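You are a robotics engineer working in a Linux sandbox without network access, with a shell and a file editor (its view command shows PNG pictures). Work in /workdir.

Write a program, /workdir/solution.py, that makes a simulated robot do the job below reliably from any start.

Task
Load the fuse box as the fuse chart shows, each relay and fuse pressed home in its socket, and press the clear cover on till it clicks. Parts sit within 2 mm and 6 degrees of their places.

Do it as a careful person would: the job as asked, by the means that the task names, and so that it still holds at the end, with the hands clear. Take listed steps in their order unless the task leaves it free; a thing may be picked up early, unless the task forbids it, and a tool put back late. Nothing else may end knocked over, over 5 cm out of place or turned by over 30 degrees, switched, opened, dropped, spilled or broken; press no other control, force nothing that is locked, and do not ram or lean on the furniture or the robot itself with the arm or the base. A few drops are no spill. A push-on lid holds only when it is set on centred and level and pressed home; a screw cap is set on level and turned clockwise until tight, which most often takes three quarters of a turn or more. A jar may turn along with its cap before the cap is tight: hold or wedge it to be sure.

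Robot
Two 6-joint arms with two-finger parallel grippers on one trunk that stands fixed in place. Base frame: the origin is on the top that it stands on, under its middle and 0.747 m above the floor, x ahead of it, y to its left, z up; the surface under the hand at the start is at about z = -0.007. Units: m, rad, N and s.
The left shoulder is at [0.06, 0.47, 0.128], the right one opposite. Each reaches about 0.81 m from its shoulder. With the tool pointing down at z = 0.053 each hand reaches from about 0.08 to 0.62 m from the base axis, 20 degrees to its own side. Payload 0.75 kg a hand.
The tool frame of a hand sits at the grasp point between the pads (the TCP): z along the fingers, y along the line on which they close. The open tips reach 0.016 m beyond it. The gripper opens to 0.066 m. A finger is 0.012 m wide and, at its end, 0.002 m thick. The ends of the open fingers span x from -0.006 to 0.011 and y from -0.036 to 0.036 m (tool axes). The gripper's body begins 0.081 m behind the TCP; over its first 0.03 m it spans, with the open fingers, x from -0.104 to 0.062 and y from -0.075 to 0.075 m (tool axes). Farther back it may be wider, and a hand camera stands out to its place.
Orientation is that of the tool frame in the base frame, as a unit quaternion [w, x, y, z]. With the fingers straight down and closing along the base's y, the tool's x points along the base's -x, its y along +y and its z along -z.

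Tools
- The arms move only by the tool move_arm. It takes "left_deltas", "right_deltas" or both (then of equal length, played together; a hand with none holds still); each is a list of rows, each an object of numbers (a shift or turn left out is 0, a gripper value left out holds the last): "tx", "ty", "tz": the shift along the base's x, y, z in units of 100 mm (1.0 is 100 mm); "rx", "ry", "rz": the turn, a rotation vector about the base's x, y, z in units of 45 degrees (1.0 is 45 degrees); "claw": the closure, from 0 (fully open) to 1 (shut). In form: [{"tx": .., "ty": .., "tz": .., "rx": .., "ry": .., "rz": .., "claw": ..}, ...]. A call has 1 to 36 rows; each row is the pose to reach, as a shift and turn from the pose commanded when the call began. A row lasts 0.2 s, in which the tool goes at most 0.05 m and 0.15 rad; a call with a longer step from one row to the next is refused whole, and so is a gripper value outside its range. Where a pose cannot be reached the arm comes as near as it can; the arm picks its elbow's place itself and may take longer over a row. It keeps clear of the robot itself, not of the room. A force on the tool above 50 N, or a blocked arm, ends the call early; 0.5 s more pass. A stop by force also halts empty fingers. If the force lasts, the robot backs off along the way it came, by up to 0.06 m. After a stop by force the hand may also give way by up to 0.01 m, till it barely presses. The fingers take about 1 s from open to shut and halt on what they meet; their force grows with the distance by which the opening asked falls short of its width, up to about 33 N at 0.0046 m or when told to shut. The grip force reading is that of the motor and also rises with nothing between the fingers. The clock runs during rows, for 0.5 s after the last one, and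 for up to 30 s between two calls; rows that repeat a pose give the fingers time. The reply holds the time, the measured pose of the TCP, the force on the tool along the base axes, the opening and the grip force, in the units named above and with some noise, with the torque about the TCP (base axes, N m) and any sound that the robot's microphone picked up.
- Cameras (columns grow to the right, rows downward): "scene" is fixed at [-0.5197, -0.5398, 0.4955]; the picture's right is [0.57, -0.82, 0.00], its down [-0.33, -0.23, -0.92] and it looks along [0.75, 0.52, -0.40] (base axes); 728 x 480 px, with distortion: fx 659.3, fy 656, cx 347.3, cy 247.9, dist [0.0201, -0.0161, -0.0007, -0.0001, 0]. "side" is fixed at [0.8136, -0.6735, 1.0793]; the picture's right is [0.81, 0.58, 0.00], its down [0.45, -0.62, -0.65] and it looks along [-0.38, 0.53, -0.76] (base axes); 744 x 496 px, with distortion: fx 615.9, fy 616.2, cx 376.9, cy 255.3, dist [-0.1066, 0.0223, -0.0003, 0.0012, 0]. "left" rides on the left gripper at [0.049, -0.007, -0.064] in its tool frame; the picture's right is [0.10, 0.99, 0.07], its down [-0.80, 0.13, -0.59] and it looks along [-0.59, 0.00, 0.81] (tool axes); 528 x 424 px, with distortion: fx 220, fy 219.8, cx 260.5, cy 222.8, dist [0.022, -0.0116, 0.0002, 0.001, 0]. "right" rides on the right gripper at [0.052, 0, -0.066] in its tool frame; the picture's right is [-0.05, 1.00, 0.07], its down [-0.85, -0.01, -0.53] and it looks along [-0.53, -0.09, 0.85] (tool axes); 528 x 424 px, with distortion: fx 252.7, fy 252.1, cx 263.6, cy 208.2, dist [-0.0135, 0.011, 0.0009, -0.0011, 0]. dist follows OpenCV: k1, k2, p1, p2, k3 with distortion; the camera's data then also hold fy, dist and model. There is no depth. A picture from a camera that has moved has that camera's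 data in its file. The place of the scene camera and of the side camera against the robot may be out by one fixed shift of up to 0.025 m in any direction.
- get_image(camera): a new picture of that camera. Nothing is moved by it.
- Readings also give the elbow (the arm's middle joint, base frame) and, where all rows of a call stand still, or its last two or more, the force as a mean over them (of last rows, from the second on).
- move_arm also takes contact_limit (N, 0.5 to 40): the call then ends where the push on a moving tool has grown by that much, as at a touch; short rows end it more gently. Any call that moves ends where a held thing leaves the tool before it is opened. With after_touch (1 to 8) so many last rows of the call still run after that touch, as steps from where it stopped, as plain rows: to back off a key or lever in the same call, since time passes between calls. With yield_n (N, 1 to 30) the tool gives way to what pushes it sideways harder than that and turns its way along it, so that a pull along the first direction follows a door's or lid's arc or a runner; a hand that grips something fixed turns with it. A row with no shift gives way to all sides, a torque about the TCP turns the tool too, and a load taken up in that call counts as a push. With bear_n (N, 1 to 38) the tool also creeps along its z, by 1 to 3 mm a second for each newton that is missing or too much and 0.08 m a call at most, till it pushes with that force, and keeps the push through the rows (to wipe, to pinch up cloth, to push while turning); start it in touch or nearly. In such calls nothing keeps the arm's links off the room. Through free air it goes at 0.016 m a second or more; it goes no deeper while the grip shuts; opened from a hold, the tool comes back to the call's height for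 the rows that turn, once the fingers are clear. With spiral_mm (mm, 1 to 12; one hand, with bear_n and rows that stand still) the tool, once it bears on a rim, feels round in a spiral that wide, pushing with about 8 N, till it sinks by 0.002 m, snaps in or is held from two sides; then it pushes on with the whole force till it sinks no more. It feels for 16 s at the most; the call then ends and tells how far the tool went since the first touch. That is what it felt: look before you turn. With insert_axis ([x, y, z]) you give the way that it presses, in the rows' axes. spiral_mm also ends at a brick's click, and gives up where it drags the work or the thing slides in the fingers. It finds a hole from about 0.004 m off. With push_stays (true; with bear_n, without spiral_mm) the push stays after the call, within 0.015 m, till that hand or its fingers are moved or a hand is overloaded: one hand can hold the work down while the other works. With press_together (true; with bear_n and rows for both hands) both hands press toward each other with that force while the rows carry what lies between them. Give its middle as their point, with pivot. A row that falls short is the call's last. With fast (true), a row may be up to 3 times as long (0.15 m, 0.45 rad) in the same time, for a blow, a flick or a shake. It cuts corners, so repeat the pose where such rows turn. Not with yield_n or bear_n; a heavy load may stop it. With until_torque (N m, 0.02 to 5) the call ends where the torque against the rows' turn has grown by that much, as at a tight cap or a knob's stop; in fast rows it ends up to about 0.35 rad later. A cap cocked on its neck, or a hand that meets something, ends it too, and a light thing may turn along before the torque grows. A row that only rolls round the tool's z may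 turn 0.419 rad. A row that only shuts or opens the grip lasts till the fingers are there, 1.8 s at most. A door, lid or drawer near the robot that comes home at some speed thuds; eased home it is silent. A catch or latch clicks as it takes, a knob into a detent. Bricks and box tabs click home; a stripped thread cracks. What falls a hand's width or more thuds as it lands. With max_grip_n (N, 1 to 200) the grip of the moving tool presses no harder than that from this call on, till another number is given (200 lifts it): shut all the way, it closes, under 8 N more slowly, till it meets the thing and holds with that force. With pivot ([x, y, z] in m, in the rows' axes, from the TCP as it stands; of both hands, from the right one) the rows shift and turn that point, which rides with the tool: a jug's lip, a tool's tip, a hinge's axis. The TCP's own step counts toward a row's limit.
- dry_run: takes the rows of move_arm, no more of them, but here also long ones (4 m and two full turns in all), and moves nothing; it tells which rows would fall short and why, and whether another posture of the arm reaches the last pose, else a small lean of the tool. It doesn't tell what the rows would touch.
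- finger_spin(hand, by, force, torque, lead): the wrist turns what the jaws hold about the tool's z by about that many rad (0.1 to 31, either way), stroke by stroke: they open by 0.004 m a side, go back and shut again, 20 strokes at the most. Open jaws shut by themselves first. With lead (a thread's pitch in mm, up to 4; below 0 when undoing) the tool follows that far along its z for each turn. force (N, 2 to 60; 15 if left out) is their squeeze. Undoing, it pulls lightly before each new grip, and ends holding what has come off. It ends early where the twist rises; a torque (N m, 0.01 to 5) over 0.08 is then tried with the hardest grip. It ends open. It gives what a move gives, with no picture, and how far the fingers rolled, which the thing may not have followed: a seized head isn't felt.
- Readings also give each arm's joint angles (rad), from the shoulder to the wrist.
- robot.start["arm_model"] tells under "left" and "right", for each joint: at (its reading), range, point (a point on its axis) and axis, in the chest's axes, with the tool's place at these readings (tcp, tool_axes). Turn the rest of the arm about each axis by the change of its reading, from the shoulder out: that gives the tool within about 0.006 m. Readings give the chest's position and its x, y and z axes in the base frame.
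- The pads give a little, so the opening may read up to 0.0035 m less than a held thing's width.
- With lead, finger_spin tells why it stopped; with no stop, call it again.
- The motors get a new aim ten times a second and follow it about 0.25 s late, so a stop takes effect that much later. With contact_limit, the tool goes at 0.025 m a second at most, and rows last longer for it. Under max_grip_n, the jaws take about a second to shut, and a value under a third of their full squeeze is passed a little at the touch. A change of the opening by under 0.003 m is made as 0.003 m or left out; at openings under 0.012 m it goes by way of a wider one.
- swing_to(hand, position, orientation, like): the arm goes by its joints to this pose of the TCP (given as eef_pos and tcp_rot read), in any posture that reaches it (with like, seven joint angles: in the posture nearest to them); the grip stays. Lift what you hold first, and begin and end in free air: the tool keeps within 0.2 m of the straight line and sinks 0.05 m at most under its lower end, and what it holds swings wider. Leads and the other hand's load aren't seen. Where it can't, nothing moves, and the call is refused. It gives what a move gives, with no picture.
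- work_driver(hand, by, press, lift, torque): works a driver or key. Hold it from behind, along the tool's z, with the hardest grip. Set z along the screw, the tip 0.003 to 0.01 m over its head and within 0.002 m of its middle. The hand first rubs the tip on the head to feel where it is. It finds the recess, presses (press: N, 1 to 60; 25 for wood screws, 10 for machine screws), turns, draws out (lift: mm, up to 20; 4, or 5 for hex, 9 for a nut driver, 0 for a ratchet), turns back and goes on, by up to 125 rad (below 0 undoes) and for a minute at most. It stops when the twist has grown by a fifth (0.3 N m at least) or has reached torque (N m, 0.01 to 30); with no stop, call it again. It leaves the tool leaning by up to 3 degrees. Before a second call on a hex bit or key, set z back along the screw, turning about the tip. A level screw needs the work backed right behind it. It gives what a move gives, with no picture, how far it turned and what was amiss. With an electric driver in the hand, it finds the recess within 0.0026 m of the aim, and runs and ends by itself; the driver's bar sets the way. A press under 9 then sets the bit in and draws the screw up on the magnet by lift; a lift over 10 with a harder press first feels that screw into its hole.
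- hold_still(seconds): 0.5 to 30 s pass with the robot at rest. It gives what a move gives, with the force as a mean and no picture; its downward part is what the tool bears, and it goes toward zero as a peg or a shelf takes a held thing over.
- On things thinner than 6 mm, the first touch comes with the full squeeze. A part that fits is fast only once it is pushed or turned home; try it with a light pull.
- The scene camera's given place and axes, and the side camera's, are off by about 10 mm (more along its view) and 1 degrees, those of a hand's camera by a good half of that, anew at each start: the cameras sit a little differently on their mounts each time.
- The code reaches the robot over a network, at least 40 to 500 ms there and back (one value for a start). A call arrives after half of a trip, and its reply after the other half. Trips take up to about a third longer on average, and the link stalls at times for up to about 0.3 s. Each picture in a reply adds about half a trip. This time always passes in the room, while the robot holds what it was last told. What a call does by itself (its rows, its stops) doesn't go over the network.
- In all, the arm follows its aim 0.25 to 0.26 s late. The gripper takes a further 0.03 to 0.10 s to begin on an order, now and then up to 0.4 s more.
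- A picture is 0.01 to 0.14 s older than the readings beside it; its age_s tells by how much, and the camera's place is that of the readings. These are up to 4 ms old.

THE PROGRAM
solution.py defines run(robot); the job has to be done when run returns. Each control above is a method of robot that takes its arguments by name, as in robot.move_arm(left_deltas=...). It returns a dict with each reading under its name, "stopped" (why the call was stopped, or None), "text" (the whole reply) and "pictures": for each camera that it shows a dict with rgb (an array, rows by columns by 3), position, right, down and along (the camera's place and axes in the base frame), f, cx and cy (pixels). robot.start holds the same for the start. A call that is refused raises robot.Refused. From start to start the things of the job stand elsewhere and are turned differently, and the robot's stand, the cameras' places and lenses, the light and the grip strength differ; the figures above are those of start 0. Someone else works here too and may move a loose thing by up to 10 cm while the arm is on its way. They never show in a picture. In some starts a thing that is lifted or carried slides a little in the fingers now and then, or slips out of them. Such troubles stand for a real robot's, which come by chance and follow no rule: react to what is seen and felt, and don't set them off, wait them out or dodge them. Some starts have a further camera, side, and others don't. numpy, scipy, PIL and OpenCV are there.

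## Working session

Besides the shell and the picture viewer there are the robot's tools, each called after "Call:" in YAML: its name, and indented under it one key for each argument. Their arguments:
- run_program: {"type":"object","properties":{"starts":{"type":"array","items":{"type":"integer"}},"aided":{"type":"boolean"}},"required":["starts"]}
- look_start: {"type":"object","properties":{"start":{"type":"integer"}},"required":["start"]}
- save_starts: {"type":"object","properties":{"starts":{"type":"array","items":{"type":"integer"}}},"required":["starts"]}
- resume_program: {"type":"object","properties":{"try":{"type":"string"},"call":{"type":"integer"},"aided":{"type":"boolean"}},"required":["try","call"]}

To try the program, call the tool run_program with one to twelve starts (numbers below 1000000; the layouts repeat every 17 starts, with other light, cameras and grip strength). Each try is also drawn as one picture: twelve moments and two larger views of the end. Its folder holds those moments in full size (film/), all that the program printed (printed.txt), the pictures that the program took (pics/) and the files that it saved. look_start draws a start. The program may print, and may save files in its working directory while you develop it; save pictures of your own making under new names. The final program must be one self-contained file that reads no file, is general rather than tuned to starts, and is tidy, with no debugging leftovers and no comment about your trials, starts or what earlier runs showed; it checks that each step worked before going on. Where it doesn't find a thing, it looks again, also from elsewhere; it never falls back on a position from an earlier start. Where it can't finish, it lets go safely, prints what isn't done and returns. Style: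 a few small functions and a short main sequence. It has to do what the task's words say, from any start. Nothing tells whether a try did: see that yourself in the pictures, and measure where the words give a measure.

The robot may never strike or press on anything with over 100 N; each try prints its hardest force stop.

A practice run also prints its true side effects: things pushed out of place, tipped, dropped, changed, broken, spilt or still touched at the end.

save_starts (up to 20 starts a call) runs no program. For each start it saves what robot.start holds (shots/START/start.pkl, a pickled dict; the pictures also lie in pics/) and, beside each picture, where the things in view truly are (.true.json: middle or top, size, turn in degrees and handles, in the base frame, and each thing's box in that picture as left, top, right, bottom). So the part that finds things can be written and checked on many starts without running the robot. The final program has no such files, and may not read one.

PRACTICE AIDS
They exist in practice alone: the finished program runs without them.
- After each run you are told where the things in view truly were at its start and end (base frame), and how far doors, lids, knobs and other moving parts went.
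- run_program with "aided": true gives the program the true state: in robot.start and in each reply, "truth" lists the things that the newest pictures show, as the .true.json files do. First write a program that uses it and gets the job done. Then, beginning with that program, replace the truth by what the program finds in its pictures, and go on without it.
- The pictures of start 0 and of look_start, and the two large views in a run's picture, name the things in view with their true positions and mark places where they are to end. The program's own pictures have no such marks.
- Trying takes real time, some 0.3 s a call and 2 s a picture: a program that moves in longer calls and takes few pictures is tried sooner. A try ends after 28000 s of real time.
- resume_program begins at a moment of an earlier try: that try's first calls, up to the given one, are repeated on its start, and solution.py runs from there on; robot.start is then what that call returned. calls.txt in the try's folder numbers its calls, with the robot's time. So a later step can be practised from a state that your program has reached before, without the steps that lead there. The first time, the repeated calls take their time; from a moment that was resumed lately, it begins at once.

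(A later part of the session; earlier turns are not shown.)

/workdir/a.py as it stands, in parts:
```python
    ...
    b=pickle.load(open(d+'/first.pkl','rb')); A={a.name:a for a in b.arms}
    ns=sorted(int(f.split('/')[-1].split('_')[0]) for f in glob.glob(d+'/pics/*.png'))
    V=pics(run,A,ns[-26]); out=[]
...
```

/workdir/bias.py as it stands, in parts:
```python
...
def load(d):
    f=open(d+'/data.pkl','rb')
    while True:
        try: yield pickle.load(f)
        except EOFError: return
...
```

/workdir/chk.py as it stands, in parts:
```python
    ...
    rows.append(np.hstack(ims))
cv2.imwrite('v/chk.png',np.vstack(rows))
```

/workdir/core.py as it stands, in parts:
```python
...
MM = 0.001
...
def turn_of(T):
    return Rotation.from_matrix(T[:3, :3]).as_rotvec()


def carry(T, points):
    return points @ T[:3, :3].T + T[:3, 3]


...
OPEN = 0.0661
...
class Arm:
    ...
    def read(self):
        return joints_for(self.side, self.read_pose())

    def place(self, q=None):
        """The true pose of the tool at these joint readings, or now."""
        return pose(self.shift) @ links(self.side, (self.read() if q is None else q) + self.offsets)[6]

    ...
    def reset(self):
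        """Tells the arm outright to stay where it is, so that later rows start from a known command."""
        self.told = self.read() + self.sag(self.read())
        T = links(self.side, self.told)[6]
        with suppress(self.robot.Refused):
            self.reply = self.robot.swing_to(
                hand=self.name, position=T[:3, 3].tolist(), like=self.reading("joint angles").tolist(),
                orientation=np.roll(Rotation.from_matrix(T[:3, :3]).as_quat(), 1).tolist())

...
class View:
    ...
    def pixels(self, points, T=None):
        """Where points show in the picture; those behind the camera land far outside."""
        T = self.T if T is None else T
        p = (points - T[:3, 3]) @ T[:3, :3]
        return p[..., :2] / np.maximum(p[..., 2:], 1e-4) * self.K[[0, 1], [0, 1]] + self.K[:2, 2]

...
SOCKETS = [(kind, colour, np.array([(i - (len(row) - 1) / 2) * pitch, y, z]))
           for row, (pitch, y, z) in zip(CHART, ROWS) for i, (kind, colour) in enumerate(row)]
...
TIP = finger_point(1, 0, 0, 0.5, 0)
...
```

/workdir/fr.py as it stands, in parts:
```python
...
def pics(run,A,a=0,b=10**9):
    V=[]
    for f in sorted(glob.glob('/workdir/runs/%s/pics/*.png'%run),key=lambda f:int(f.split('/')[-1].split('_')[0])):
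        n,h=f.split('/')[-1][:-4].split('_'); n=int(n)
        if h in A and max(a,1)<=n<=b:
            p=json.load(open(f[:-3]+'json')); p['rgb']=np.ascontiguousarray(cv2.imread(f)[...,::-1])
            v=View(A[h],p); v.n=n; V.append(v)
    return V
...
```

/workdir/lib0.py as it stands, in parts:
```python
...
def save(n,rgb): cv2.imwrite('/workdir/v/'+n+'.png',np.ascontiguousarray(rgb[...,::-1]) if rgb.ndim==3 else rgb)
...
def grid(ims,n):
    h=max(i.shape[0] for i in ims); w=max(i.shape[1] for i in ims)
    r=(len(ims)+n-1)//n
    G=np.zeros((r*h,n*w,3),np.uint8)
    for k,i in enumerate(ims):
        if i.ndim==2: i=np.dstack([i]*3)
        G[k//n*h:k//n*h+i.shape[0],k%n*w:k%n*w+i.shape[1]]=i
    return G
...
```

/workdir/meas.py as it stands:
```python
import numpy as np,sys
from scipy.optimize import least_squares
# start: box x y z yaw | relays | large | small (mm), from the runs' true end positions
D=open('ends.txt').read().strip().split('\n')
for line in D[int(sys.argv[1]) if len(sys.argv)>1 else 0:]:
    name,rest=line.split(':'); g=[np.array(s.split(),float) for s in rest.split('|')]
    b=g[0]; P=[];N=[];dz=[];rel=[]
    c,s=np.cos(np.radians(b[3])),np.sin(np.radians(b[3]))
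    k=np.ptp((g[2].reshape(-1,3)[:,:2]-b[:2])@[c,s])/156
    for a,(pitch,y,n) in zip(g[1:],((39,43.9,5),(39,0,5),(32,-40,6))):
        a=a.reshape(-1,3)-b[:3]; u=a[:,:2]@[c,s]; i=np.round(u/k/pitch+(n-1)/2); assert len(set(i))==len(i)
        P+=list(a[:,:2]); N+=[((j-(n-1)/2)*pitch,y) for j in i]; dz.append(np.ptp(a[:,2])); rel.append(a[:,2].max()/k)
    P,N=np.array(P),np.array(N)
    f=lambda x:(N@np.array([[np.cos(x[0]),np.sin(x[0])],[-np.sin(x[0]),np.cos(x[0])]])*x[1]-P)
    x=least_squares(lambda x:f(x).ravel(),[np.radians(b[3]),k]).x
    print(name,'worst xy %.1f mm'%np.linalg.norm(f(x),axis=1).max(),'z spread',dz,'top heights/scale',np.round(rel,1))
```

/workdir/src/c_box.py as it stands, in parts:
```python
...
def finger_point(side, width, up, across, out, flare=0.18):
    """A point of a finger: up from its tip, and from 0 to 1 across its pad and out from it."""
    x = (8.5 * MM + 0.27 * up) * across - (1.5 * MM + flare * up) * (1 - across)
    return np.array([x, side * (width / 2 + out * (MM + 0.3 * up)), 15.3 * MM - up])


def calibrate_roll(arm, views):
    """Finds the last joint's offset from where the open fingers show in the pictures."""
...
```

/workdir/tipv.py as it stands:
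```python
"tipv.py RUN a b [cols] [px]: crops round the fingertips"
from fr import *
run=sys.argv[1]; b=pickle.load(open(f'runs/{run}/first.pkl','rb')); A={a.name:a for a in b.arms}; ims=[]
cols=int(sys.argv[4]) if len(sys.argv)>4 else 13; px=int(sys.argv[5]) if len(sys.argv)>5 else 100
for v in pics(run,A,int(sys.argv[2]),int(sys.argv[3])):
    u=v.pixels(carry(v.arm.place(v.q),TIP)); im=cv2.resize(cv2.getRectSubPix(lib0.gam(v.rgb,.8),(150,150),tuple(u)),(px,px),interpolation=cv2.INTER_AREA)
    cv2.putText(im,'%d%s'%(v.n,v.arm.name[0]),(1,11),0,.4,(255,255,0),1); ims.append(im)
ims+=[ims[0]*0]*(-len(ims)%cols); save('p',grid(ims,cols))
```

```bash
cd /workdir; export OMP_NUM_THREADS=1; cat >> ends.txt <<'E'
17014:250 -67 13 -82|307 -143 45 290 -19 44 296 -60 45 302 -102 45 285 22 45|238 15 41 244 -26 41 250 -67 41 255 -108 41 261 -149 42|200 -22 34 205 -55 34 210 -89 34 214 -123 34 219 -157 34
34016:335 6 17 -95|371 -73 45 381 40 45 384 77 45 374 -35 45 378 2 45|342 81 42 339 43 42 335 6 42 332 -31 42 328 -69 42|301 55 35 298 25 35 295 -6 35 293 -36 35 290 -67 35
51011:387 -28 21 179|386 -72 51 346 -72 50 306 -71 51 425 -73 50 465 -74 51|466 -29 48 426 -28 48 387 -28 47 347 -27 48 307 -26 48|306 15 40 404 13 40 371 14 40 469 11 40
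68009:367 18 13 88|322 -56 42 326 57 41 327 94 42 323 -18 41 324 19 42|364 -57 39 365 -20 39 367 18 39 368 55 39 369 92 39|402 -60 32 403 -29 32 404 1 32 406 32 32 407 62 32
85005:275 -4 19 -83|307 73 47 311 37 47 324 -71 47 319 -34 47 315 1 47|266 69 44 270 32 44 275 -4 44 279 -39 44 283 -75 44|229 66 37 233 36 37 236 7 37 239 -22 37 243 -52 37
102003:293 -41 13 -82|334 -35 41 339 -71 40 324 37 41 329 1 40 344 -108 41|283 32 37 289 -5 37 294 -41 38 299 -77 37 304 -113 37|267 -120 31 250 -1 31 254 -31 31 258 -61 31 262 -90 31
340006:309 -10 21 -87|348 70 51 354 -46 51 356 -85 51 350 31 50 352 -7 51|305 67 48 307 29 48 309 -10 48 311 -48 48 313 -87 48|267 36 40 268 4 40 270 -27 41 272 -59 41 273 -91 41
510008:307 23 20 -94|360 104 53 357 61 52 355 19 52 352 -22 52 349 -63 53|313 107 49 310 64 49 307 23 49 305 -19 49 302 -61 49|270 111 41 268 77 41 266 42 41 263 8 41 261 -26 41
680012:238 91 20 -90|282 168 49 282 129 49 281 13 49 282 51 49 282 90 50|238 169 46 238 130 46 238 90 46 238 52 46 237 13 46|198 171 39 198 139 39 198 107 39 198 75 39 198 43 39
850000:303 43 13 -110|365 97 41 329 -4 40 341 29 40 353 63 40 317 -38 40|327 111 37 315 77 37 303 43 37 291 9 37 278 -25 37|243 -14 31 283 98 31 273 69 31 263 41 31 253 14 31
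935007:308 25 21 -84|350 30 50 354 -8 49 342 106 50 346 68 49 358 -46 50|299 101 47 304 63 47 308 25 47 312 -12 47 316 -50 47|260 99 40 264 68 40 267 37 40 270 6 40 274 -25 40
952013:243 -53 17 -173|172 -107 47 287 -92 46 249 -97 47 210 -102 46 325 -87 47|320 -44 43 281 -49 43 243 -53 43 205 -58 43 166 -63 43|159 -24 36 285 -8 36 254 -12 36 222 -16 36 191 -20 36
E
python meas.py 17 | sed 's/np.float64//g'
cat > chk2.py <<'E'
"best view of each socket's head near the end + end picture"
import sys,glob,json,cv2,numpy as np
from core import SOCKETS
def cam(f):
    j=json.load(open(f[:-3]+'json')); return j,np.array([j['right'],j['down'],j['along']]),np.array(j['position'])
def px(f,p):
    j,R,c=cam(f); q=(np.array(p)-c)@R.T; return q[...,:2]/np.maximum(q[...,2:],1e-3)*j['f']+[j['cx'],j['cy']], q[...,2]
cells=[]
for line in open('ends.txt').read().strip().split('\n')[17:]:
    name,rest=line.split(':'); x,y,z,yaw=np.array(rest.split('|')[0].split(),float)*[1e-3,1e-3,1e-3,np.pi/180]; d=glob.glob(f'runs/064_start{name}')[0]
    fs=sorted([f for f in glob.glob(d+'/pics/*.png') if 'left' in f or 'right' in f],key=lambda f:int(f.split('/')[-1].split('_')[0]))
    c,s=np.cos(yaw),np.sin(yaw); u,v=np.meshgrid(np.linspace(-.14,.14,200),np.linspace(.1,-.1,150)); P=np.dstack([x+c*u-s*v,y+s*u+c*v,0*u+0.045]); cand=[]
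    for f in fs[-22:]:
        uv,dd=px(f,P); im=cv2.remap(cv2.imread(f),uv.astype(np.float32),None,cv2.INTER_CUBIC); h=cv2.cvtColor(im,cv2.COLOR_BGR2HSV)
        m=np.uint8((h[...,1]>120)&(h[...,2]>90)&((h[...,0]<35)|(h[...,0]>100))); st=cv2.connectedComponentsWithStats(cv2.morphologyEx(m,cv2.MORPH_CLOSE,np.ones((3,3))))[2][1:,4]
        cand.append((((st>25)&(st<700)).sum()+fs.index(f)*.03,im))
    cand.sort(key=lambda t:-t[0]); e=cv2.imread(sorted(glob.glob(d+'/film/*'))[-1])
    o=px(d+'/pics/000_scene.png',[x,y,.04])[0]*e.shape[0]/cv2.imread(d+'/pics/000_scene.png').shape[0]
    e=cv2.resize(cv2.getRectSubPix(e,(170,128),tuple(o)),(200,150),interpolation=cv2.INTER_CUBIC); cv2.putText(e,name,(2,12),0,.45,(0,255,255),1)
    cells.append(np.hstack([cand[0][1],cand[1][1],np.uint8(255*(e/255)**.75)]))
cv2.imwrite('v/chk.png',np.vstack([np.hstack(cells[i:i+2]) for i in range(0,len(cells),2)]))
E
python chk2.py
```

```text
17014 worst xy 1.0 mm z spread [(1.0), (1.0), (0.0)] top heights/scale [30.1 27.3 19.8]
34016 worst xy 0.9 mm z spread [(0.0), (0.0), (0.0)] top heights/scale [29.  25.9 18.6]
51011 worst xy 1.1 mm z spread [(1.0), (1.0), (0.0)] top heights/scale [29.4 26.5 18.6]
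68009 worst xy 1.1 mm z spread [(1.0), (0.0), (0.0)] top heights/scale [30.3 27.2 19.9]
85005 worst xy 1.4 mm z spread [(0.0), (0.0), (0.0)] top heights/scale [30.1 26.9 19.4]
102003 worst xy 1.1 mm z spread [(1.0), (1.0), (0.0)] top heights/scale [29.8 26.6 19.2]
340006 worst xy 0.9 mm z spread [(1.0), (0.0), (1.0)] top heights/scale [30.3 27.3 20.2]
510008 worst xy 1.4 mm z spread [(1.0), (0.0), (0.0)] top heights/scale [30.6 26.9 19.5]
680012 worst xy 1.0 mm z spread [(1.0), (0.0), (0.0)] top heights/scale [30. 26. 19.]
850000 worst xy 0.8 mm z spread [(1.0), (0.0), (0.0)] top heights/scale [30.2 25.9 19.4]
935007 worst xy 1.1 mm z spread [(1.0), (0.0), (0.0)] top heights/scale [29.8 26.7 19.5]
952013 worst xy 1.0 mm z spread [(1.0), (0.0), (0.0)] top heights/scale [30.2 26.1 19.1]
```

View /workdir/v/chk.png

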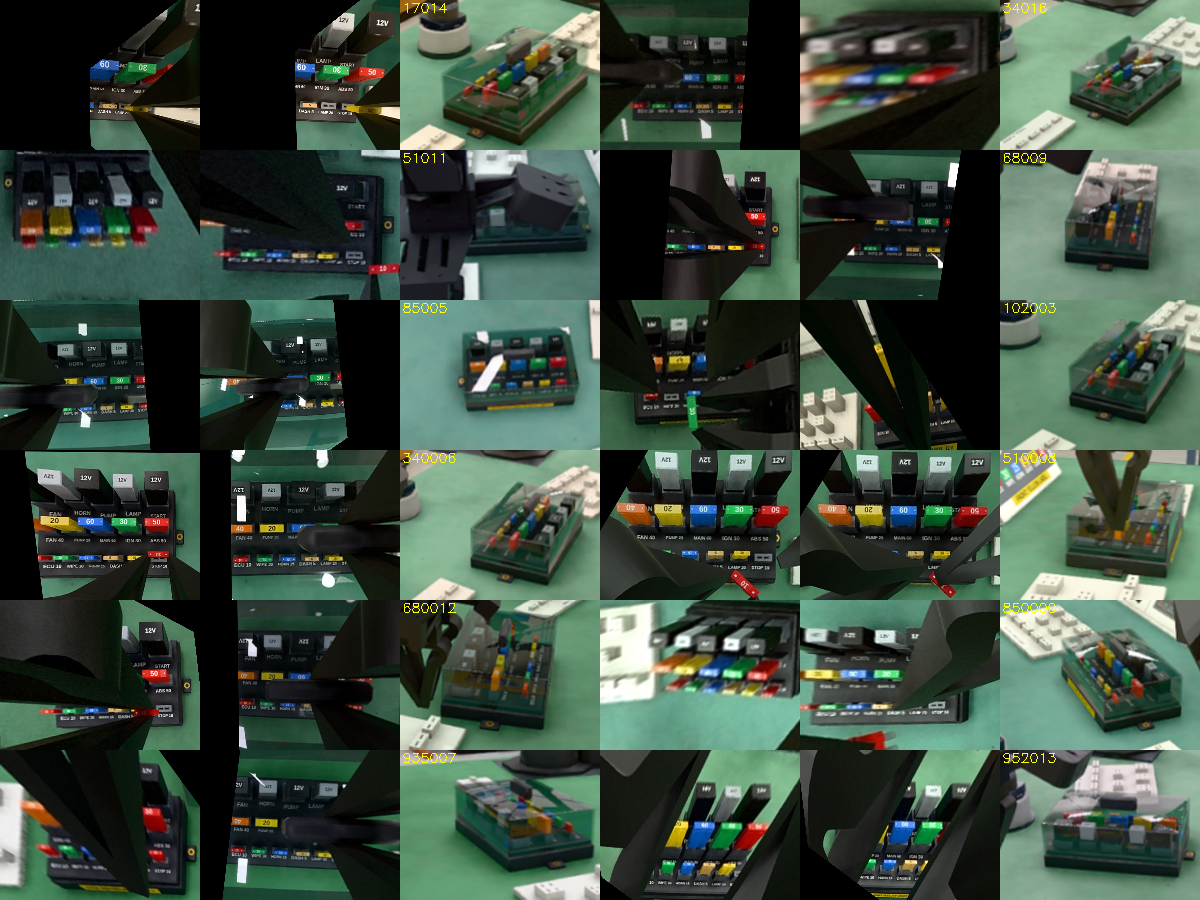

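Call:
save_starts:
  starts: [102003,51011,935007]

```text
shots/102003: start.pkl, pics/000_scene.true.json, pics/000_right.true.json, pics/000_left.true.json, pics/000_side.true.json
shots/51011: start.pkl, pics/000_scene.true.json, pics/000_right.true.json, pics/000_left.true.json, pics/000_side.true.json
shots/935007: start.pkl, pics/000_scene.true.json, pics/000_right.true.json, pics/000_left.true.json, pics/000_side.true.json
```

```bash
cd /workdir && export OMP_NUM_THREADS=1; (python fr.py 064_start51011 &  python fr.py 064_start102003; wait) 2>&1 | tail -2; python tipv.py 064_start102003 640 1330 15 88
```

```text
roll [-0.3  0.   0.1] -1.8
[ 0.3796 -0.0301 -0.0024] 1.0214049762210817
```

View /workdir/v/p.png

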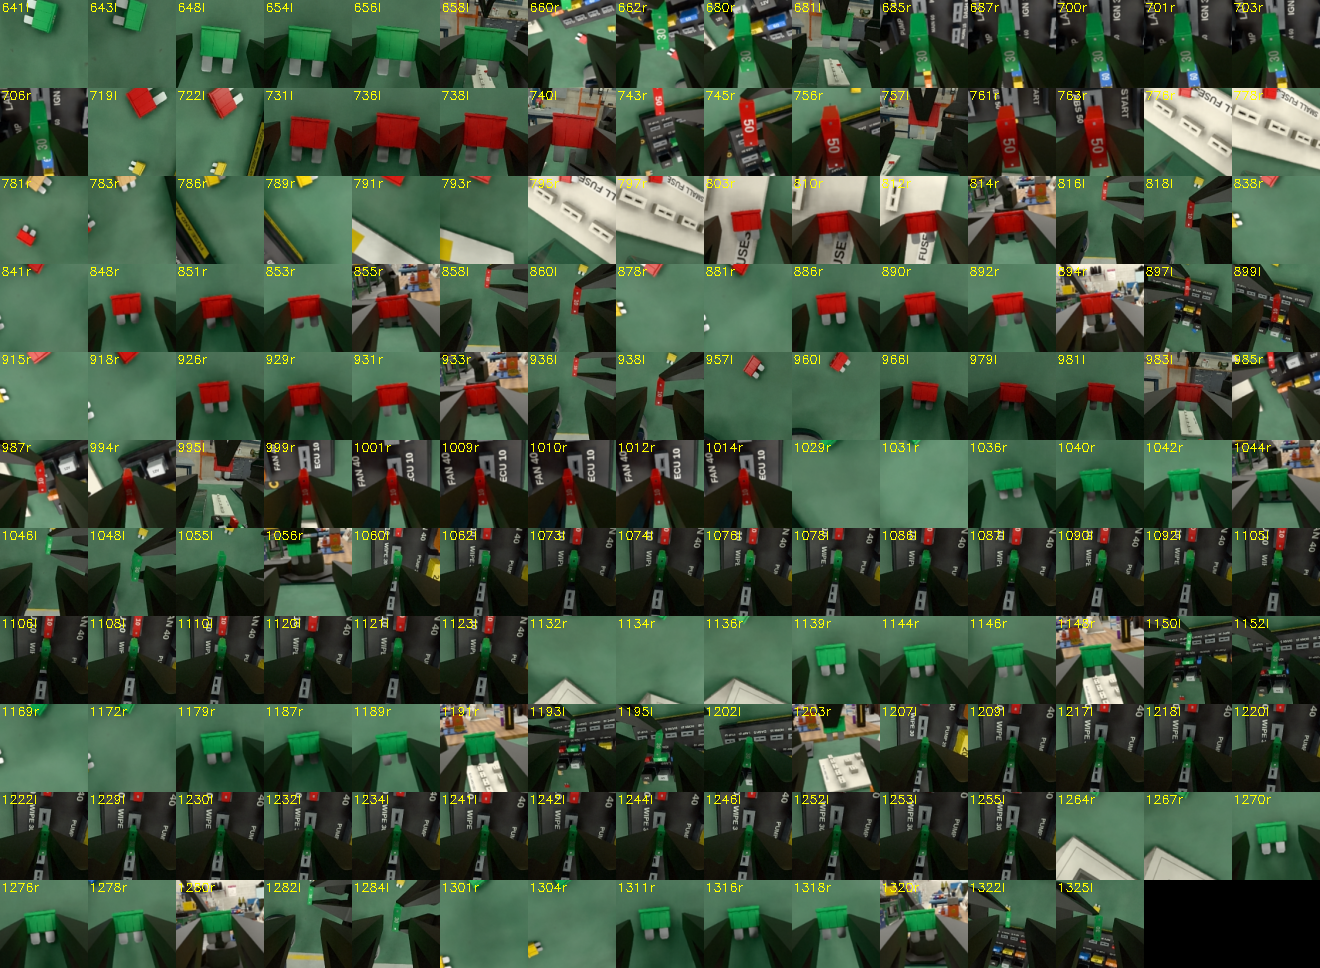

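```bash
cd /workdir && export OMP_NUM_THREADS=1; cat > a.py <<'E'
from fr import *
for run in ('064_start102003','059_start207'):
    b=pickle.load(open(f'runs/{run}/first.pkl','rb')); print(run,b.scale,b.box.T[:3,3])
    for a in b.arms: print(' ',a.name,(a.offsets*1e3).round(),(a.shift*1e3).round(1),((a.mount-a.stated_mount)[:3,3]*1e3).round(1),np.degrees(turn_of(a.mount@inv(a.stated_mount))).round(1),(a.mount[:3,3]*1e3).round(1))
run='064_start102003'; b=pickle.load(open(f'runs/{run}/first.pkl','rb')); A={a.name:a for a in b.arms}; ims=[]
for n in (818,860,1048,1055,1056,1062,1073,1202,1203,1209,994,995):
    v=pics(run,A,n,n)[0]; u=v.pixels(carry(v.arm.place(v.q),TIP))+(0,-45 if n in(1056,1203,995) else -10)
    im=cv2.resize(cv2.getRectSubPix(lib0.gam(v.rgb,.6),(110,110),tuple(u)),(300,300),interpolation=cv2.INTER_CUBIC)
    p=(v.pixels(carry(v.arm.place(v.q),TIP))-u+55)*300/110; cv2.circle(im,tuple(np.int32(p)),2,(255,0,255),-1)
    cv2.putText(im,'%d%s'%(v.n,v.arm.name[0]),(1,14),0,.5,(255,255,0),1); ims.append(im)
save('p',grid(ims,4))
E
python a.py; python - <<'E'
import glob
run='064_start102003'
fs=sorted(int(f.split('/')[-1].split('_')[0]) for f in glob.glob(f'runs/{run}/pics/*.png') if '/000_' not in f)
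L=open(f'runs/{run}/calls.txt').read().split('\n'); g=[i for i,l in enumerate(L) if 'get_image' in l]
for pic in (818,860):
    k=fs.index(pic); print(' | '.join(l.replace(' s move_arm','') for l in L[g[k]:g[k]+14]))
E
```

```text
064_start102003 0.9389004987029459 [ 0.2864 -0.0555 -0.0083]
  left [ 40.   1.   4. -75.  -3.  54.] [0.3 2.2 1.2] [-6.5  1.3 -1.7] [-0.3 -0.3 -0.4] [ 37.9  -2.4 -62.9]
  right [ 10.   1.  -2.  21. -76.  57.] [-0.3 -2.2 -1.2] [-8.5 -5.1  1.6] [-1.   0.4 -1. ] [ 43.4   0.8 -62.6]
059_start207 0.9382404763208396 [ 0.2865 -0.0555 -0.0086]
  left [ 40.  -0.   5. -75.  -3.  54.] [0.2 2.  0.3] [-2.5  6.6  3.1] [-0.1 -0.5 -0. ] [ 42.5   1.6 -60.8]
  right [  9.   3.  -2.  22. -77.  38.] [-0.2 -2.  -0.3] [-5.1 -2.5  0.2] [-0.2  0.3  0.2] [ 44.8   5.3 -63.3]
761 1154.2 s get_image | 762 1156.2 | 763 1157.5 | 764 1158.8 | 765 1160.2 | 766 1165.9 | 767 1166.7 | 768 1167.8 | 769 1170.2 | 770 1175.3 | 771 1177.1 s dry_run | 772 1181.0 | 773 1182.9 | 774 1183.8
801 1224.9 s get_image | 802 1226.7 | 803 1228.0 | 804 1229.5 | 805 1235.2 | 806 1236.1 | 807 1237.2 | 808 1239.5 | 809 1244.6 | 810 1246.2 s dry_run | 811 1250.2 | 812 1252.1 | 813 1253.0 | 814 1254.1
```

View /workdir/v/p.png

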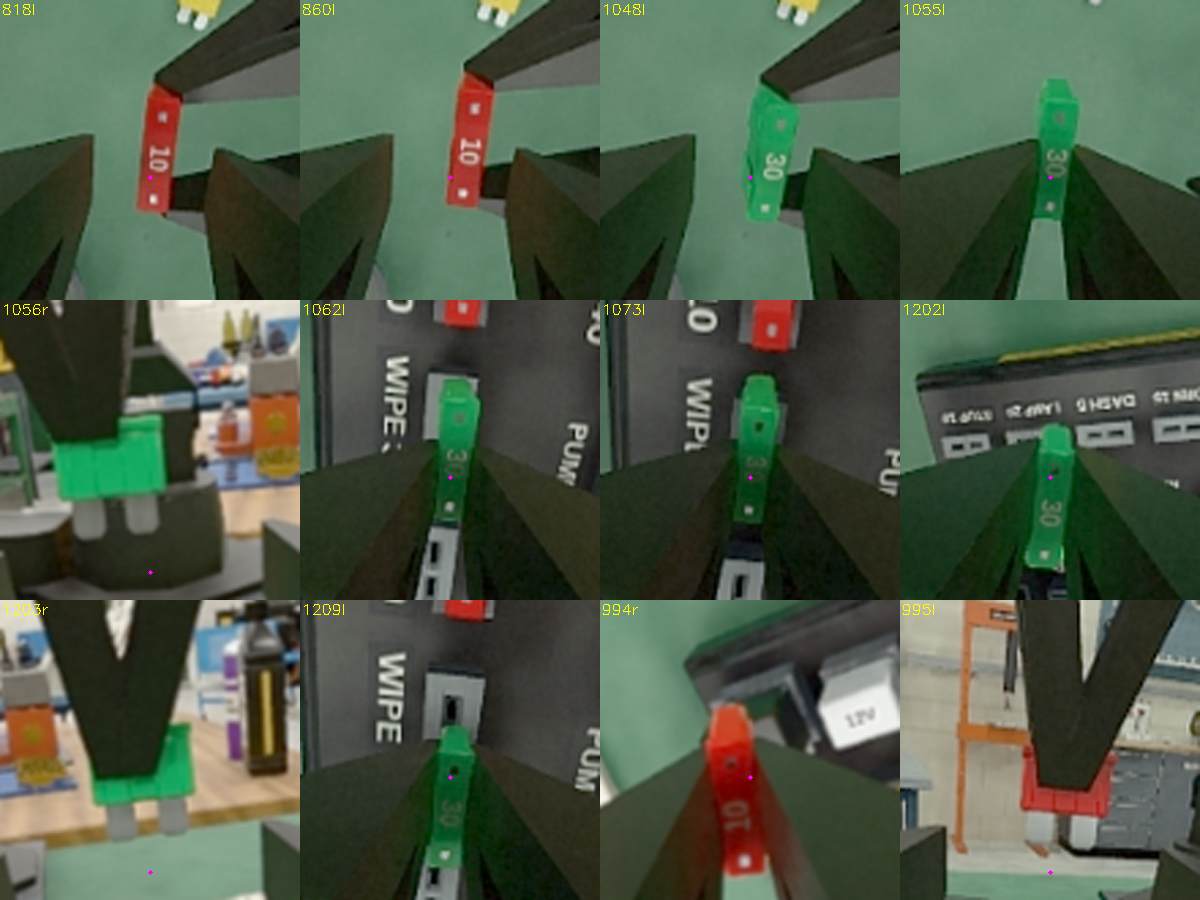

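```bash
cd /workdir && export OMP_NUM_THREADS=1; grep -n "DEV" src/c_box.py | cut -c1-220; cat > a.py <<'E'
from fr import *
import copy
ims=[]
for run in ['064_start102003','064_start51011']+[d[5:] for d in sorted(glob.glob('runs/059*')+glob.glob('runs/06[01]*'))]:
    b=pickle.load(open(f'runs/{run}/first.pkl','rb')); A={a.name:a for a in b.arms}; V=pics(run,A,0,120); print(run[4:],end=' ')
    core.log=lambda *a:print(*[np.round(x,1) for x in a[1:]],end='  ')
    for a in b.arms:
        W=[v for v in V if v.arm is a]
        if '102003' in run:
            v=W[0]; m=np.uint8(np.percentile([w.rgb for w in W],85,axis=0)); im=cv2.resize(lib0.gam(m,.7),None,fx=2,fy=2)
            for p in v.pixels(carry(a.place(v.q),np.array([finger_point(s,OPEN,u,k,k) for s in(-1,1) for k in (0,1) for u in np.arange(0,26,2)*MM]))): cv2.circle(im,tuple(np.int32(p*2+.5)),1,(255,0,255),-1)
            ims.append(im[280:700,200:860])
        calibrate_roll(a,W)
    print()
save('p',grid(ims,2))
E
python a.py
```

```text
123:    print('calibration rms', np.concatenate(misses(x)).std().round(2), len(marks))  # DEV
152:    print('roll', x[:3].round(1), np.degrees(roll).round(1))  # DEV
start102003 roll [-0.2  0.2 -0.1] -0.0
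roll [-0.3 -1.1  0.3] -0.4

start51011 roll [-0.1  0.2  0.5] -0.0
roll [-0.3  0.   0.1] -0.0

start204 roll [-0.2  0.4 -0.4] -0.0
roll [ 0.6  0.3 -0.8] 0.0

start205 roll [ 0.2 -0.8 -0. ] 0.0
roll [ 0.2  0.9 -0.7] 0.0

start206 roll [-0.9  0.1  0.2] -0.2
roll [-0.3  0.3  1.3] -0.0

start207 roll [-0.   0.4 -0. ] 0.0
roll [-0.2 -0.3 -0.5] -0.0

start208 roll [-0.2 -0.  -0.3] 0.0
roll [-0.   0.4 -0. ] 0.0

start209 roll [ 0.3 -0.4 -0.7] -0.0
roll [ 0.8 -0.1 -1.8] 0.1

start210 roll [-0.1 -0.2 -0.3] 0.0
roll [-0.4  0.1 -0.6] -0.0

start211 roll [-0.4 -0.4  0.3] -0.0
roll [0.3 0.1 0. ] 0.0

start212 roll [ 0.7 -0.  -1.3] 0.0
roll [ 0.1 -0.1 -0.1] -0.0

start213 roll [ 0.9  0.3 -1.4] -0.0
roll [-0.   0.   0.1] 0.0

start214 roll [-0.  -0.2 -1. ] -0.0
roll [ 0.7  0.2 -1.2] -0.0

start215 roll [ 0.9 -0.1 -1.1] 0.0
roll [ 0.4 -0.9 -0.5] -0.0

start216 roll [ 0.3 -0.1 -0.9] -0.0
roll [-0.4  0.2 -0.8] 0.0

start217 roll [-0.2 -0.1 -1.1] 0.0
roll [0.1 0.2 0.2] 0.0

start218 roll [0.1 0.3 0.1] 0.0
roll [-0.4  0.2 -0.4] 0.0

start219 roll [-0.4  0.2 -0.3] -0.0
roll [-0.6  0.8 -0.6] 0.0

start220 roll [ 0.4  0.2 -0.8] -0.0
roll [-0.3  0.   1.2] 0.0
```

View /workdir/v/p.png

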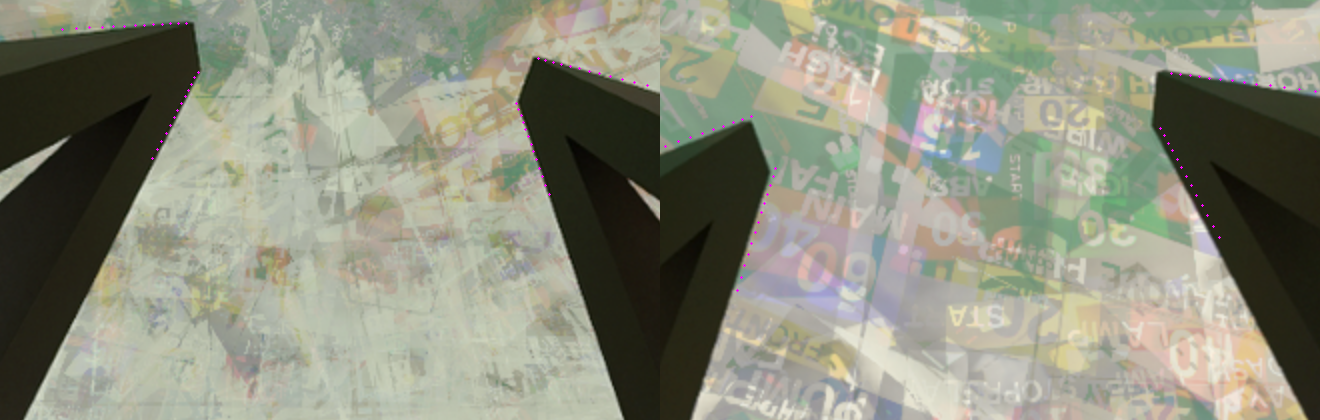

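```bash
cd /workdir && cat > solution.py <<'E'
def run(robot):
    keys = [h + k for h in ("left", "right") for k in ("_gripper_width", "_gripper_force", "_contact_force", "_eef_pos")]
    print({k: robot.start[k] for k in keys})
    robot.get_image(camera="right"); robot.get_image(camera="left")
    for _ in range(2):
        r = robot.hold_still(seconds=1)
        print({k: r[k] for k in keys[:2]})
    robot.get_image(camera="right"); robot.get_image(camera="left")
E
```

```text
(no output)
```

Call:
resume_program:
  try: "064_start102003"
  call: 766

```text
start 102003: the program ran to its end; ended at 1166 s after 6 calls; force stops 0; side effects: fb small15 is still touched; picture: runs/066_start102003/film.png
truly, at the start (base frame, m): fuse box middle [0.278, -0.058, 0.013], turned -86.0 degrees; power relay middle [0.309, 0.104, 0.005], turned -41.0 degrees; micro relay middle [0.168, 0.149, 0.0], turned 112.0 degrees; power relay middle [0.228, 0.355, 0.003], turned 75.0 degrees; micro relay middle [0.42, 0.133, 0.0], turned -102.0 degrees; power relay middle [0.17, 0.1, 0.003], turned 148.0 degrees; large blade fuse middle [0.045, 0.273, -0.004], turned 60.0 degrees; large blade fuse middle [0.392, 0.198, -0.004], turned 83.0 degrees; large blade fuse middle [0.223, 0.093, -0.004], turned 43.0 degrees; large blade fuse middle [0.335, 0.416, -0.004], turned 161.0 degrees; large blade fuse middle [0.158, 0.017, -0.004], turned -41.0 degrees; small blade fuse middle [0.456, -0.124, -0.005], turned 99.0 degrees; small blade fuse middle [0.153, -0.19, -0.005], turned -168.0 degrees; small blade fuse middle [0.373, 0.033, -0.005], turned 66.0 degrees; small blade fuse middle [0.405, -0.143, -0.005], turned 1.0 degrees; small blade fuse middle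 [0.173, -0.064, -0.005], turned 86.0 degrees
truly, at the end (base frame, m): fuse box middle [0.285, -0.045, 0.013], turned -80.0 degrees; power relay middle [0.325, -0.038, 0.041], turned -80.0 degrees; micro relay middle [0.331, -0.074, 0.04], turned -80.0 degrees; power relay middle [0.313, 0.034, 0.041], turned -80.0 degrees; micro relay middle [0.319, -0.002, 0.04], turned -80.0 degrees; power relay middle [0.338, -0.11, 0.041], turned -80.0 degrees; large blade fuse middle [0.272, 0.027, 0.037], turned -80.0 degrees; large blade fuse middle [0.278, -0.009, 0.037], turned -80.0 degrees; large blade fuse middle [0.285, -0.045, 0.038], turned -80.0 degrees; large blade fuse middle [0.291, -0.081, 0.037], turned -80.0 degrees; large blade fuse middle [0.297, -0.117, 0.037], turned -80.0 degrees; small blade fuse middle [0.456, -0.124, -0.005], turned 99.0 degrees; small blade fuse middle [0.153, -0.19, -0.005], turned -168.0 degrees; small blade fuse middle [0.373, 0.033, -0.005], turned 66.0 degrees; small blade fuse middle [0.405, -0.143, -0.005], turned 1.0 degrees; small blade fuse middle [0.173, -0.064, -0.005], turned 86.0 degrees
{'left_gripper_width': 0.004, 'left_gripper_force': 21.7, 'left_contact_force': [-1.2, 3.0, 7.3], 'left_eef_pos': [0.164, -0.001, 0.1869], 'right_gripper_width': 0.0168, 'right_gripper_force': 22.4, 'right_contact_force': [-0.9, -6.1, -1.9], 'right_eef_pos': [0.1733, -0.0179, 0.1754]}
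{'left_gripper_width': 0.004, 'left_gripper_force': 22.1}
{'left_gripper_width': 0.004, 'left_gripper_force': 21.6}
```

```bash
cd /workdir && cp final.py solution.py; export OMP_NUM_THREADS=1; R=$(ls -d runs/06[5-9]_start102003 | tail -1); echo $R; ls $R/pics | tr '\n' ' '; cat > a.py <<E
from fr import *
b=pickle.load(open('runs/064_start102003/first.pkl','rb')); A={a.name:a for a in b.arms}; ims=[]
V=pics('${R:5}',A,1)[-4:]; T={v.arm.name:v.arm.place(v.q) for v in V}
for v in V[:2]:
    u=v.pixels(carry(v.arm.place(v.q),TIP))+(0,-15); k=5.5
    im=cv2.resize(cv2.getRectSubPix(lib0.gam(v.rgb,.5),(110,110),tuple(u)),None,fx=k,fy=k,interpolation=cv2.INTER_CUBIC)
    for h,w,c in (('left',.006,(255,0,255)),('right',.0165,(0,255,255))):
        for p in v.pixels(carry(T[h],np.array([finger_point(s,w,up,a,0) for s in(-1,1) for a in (0,1) for up in np.arange(0,12,2)*MM]))): cv2.circle(im,tuple(np.int32((p-u+55)*k)),2,c,-1)
    ims.append(im)
save('p',grid(ims,2)); print((inv(T['right'])@T['left']).round(3), carry(inv(T['right'])@T['left'],TIP)*1e3)
E
python a.py
```

```text
runs/066_start102003
824_right.json 824_right.png 825_left.json 825_left.png 828_right.json 828_right.png 829_left.json 829_left.png [[ 0.006  0.408 -0.913  0.02 ]
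 [ 1.     0.015  0.014 -0.005]
 [ 0.019 -0.913 -0.408  0.022]
 [ 0.     0.     0.     1.   ]] [ 6.2916 -1.487  15.887 ]
```

View /workdir/v/p.png

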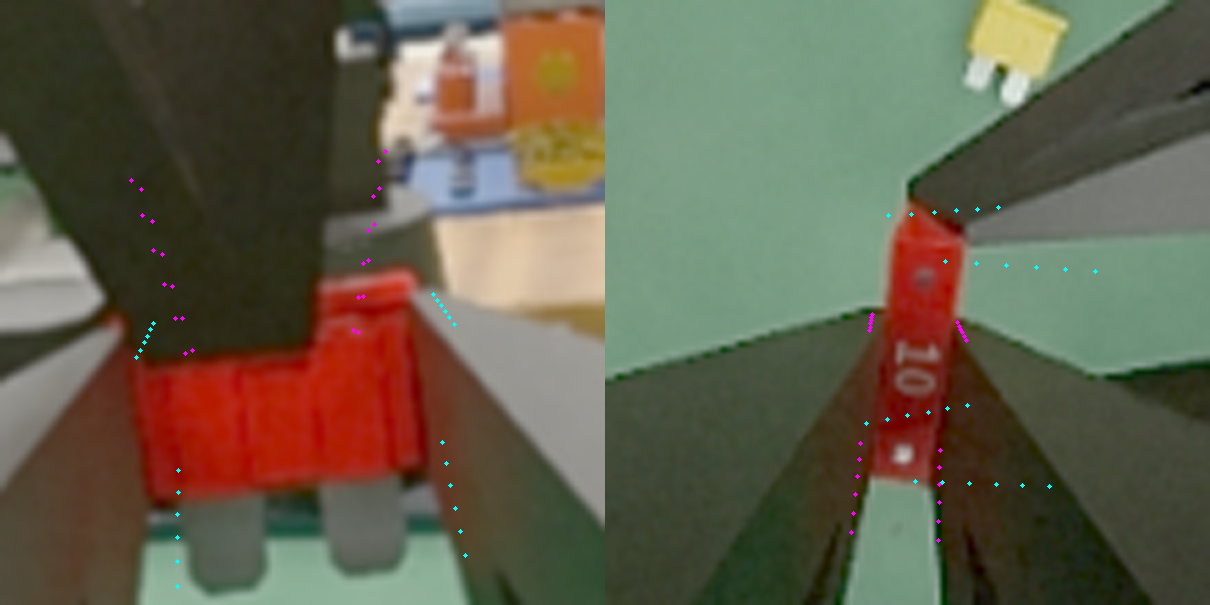

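```bash
cd /workdir && cmp final.py solution.py && cmp final.py old/final_064.py && echo restored; export OMP_NUM_THREADS=1; cat sv2.py | head -30; ls runs/05[3-7]*/data.pkl runs/043*/data.pkl; grep -n "DEV" src/h_do.py | sed -n 12,40p | cut -c1-210
```

```text
restored
"sv2.py cols zoom run:a:b:glob ..."
import sys,glob,cv2,numpy as np
from lib0 import save,grid
cols,k=int(sys.argv[1]),float(sys.argv[2]); ims=[]
for s in sys.argv[3:]:
    run,a,b,gl=s.split(':')
    fs=sorted(f for g in gl.split(',') for f in glob.glob('/workdir/runs/%s/snaps/%s.jpg'%(run,g)) if int(a)<=int(f.split('/')[-1][:4])<=int(b))
    I=[cv2.resize(cv2.imread(f)[...,::-1],(int(320*k),)*2,interpolation=cv2.INTER_AREA) for f in fs]
    ims+=I+[I[0]*0]*(-len(I)%cols)
save('p',grid(ims,cols))
runs/043_start37/data.pkl
runs/043_start46/data.pkl
runs/043_start48/data.pkl
runs/043_start52/data.pkl
runs/053_start101/data.pkl
runs/053_start109/data.pkl
runs/053_start111/data.pkl
runs/053_start176/data.pkl
runs/056_start201/data.pkl
runs/056_start60/data.pkl
runs/057_start53/data.pkl
runs/057_start55/data.pkl
runs/057_start58/data.pkl
218:    log('  hover', share, likeness(thing, [view], now), (now - thing.T)[:3, 3] * 1e3, (arm.place() - hover @ T)[:3, 3] * 1e3, 'hidden' * int(hidden)); snap('hover', [view], thing, now)  # DEV
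252:    D = inv(taker.held) @ held; log('  taken', sure, D[:3, 3] * 1e3, np.degrees(norm(turn_of(D)))); snap('taken', [taker.last_seen], part, taker.place() @ held)  # DEV
270:    log('  meet', T[:3, 3] * 1e3, np.arccos(T[2, 2]), grip.cost, np.degrees(np.arccos(giver.held[2, :3] @ grip.T[:3, 2])))  # DEV
287:    log('  rest', T[:3, 3] * 1e3)  # DEV
306:            log('  push', push, (arm.place() - T)[:3, 3] * 1e3, arm.reading('contact_force'))  # DEV
311:            log('  follow')  # DEV
313:        log('  push', push, (arm.place() - T)[:3, 3] * 1e3, arm.reading('contact_force'), arm.heard)  # DEV
323:        log('  rim', off * 1e3, truly(arm, part, raised(box @ part.socket, part.blade)), truly(arm, bench.box, box))  # DEV
354:        D = inv(box @ thing.socket @ turn) @ arm.place() @ arm.held; log('  over', D[:3, 3] * 1e3 - Z * thing.blade * 1e3, np.degrees(turn_of(D)), truly(arm, bench.box, box))  # DEV
376:            log('  press', arm.name, np.degrees(lean))  # DEV
410:        log('  TROUBLE', trouble if isinstance(trouble, Trouble) else 'BUG ' + __import__('traceback').format_exc())  # DEV
448:            log(thing.name, bench.arms[0].robot.time, 'call', bench.arms[0].robot.n)  # DEV
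477:def snap(*what): pass  # DEV
478:def truly(*what): return ''  # DEV
```

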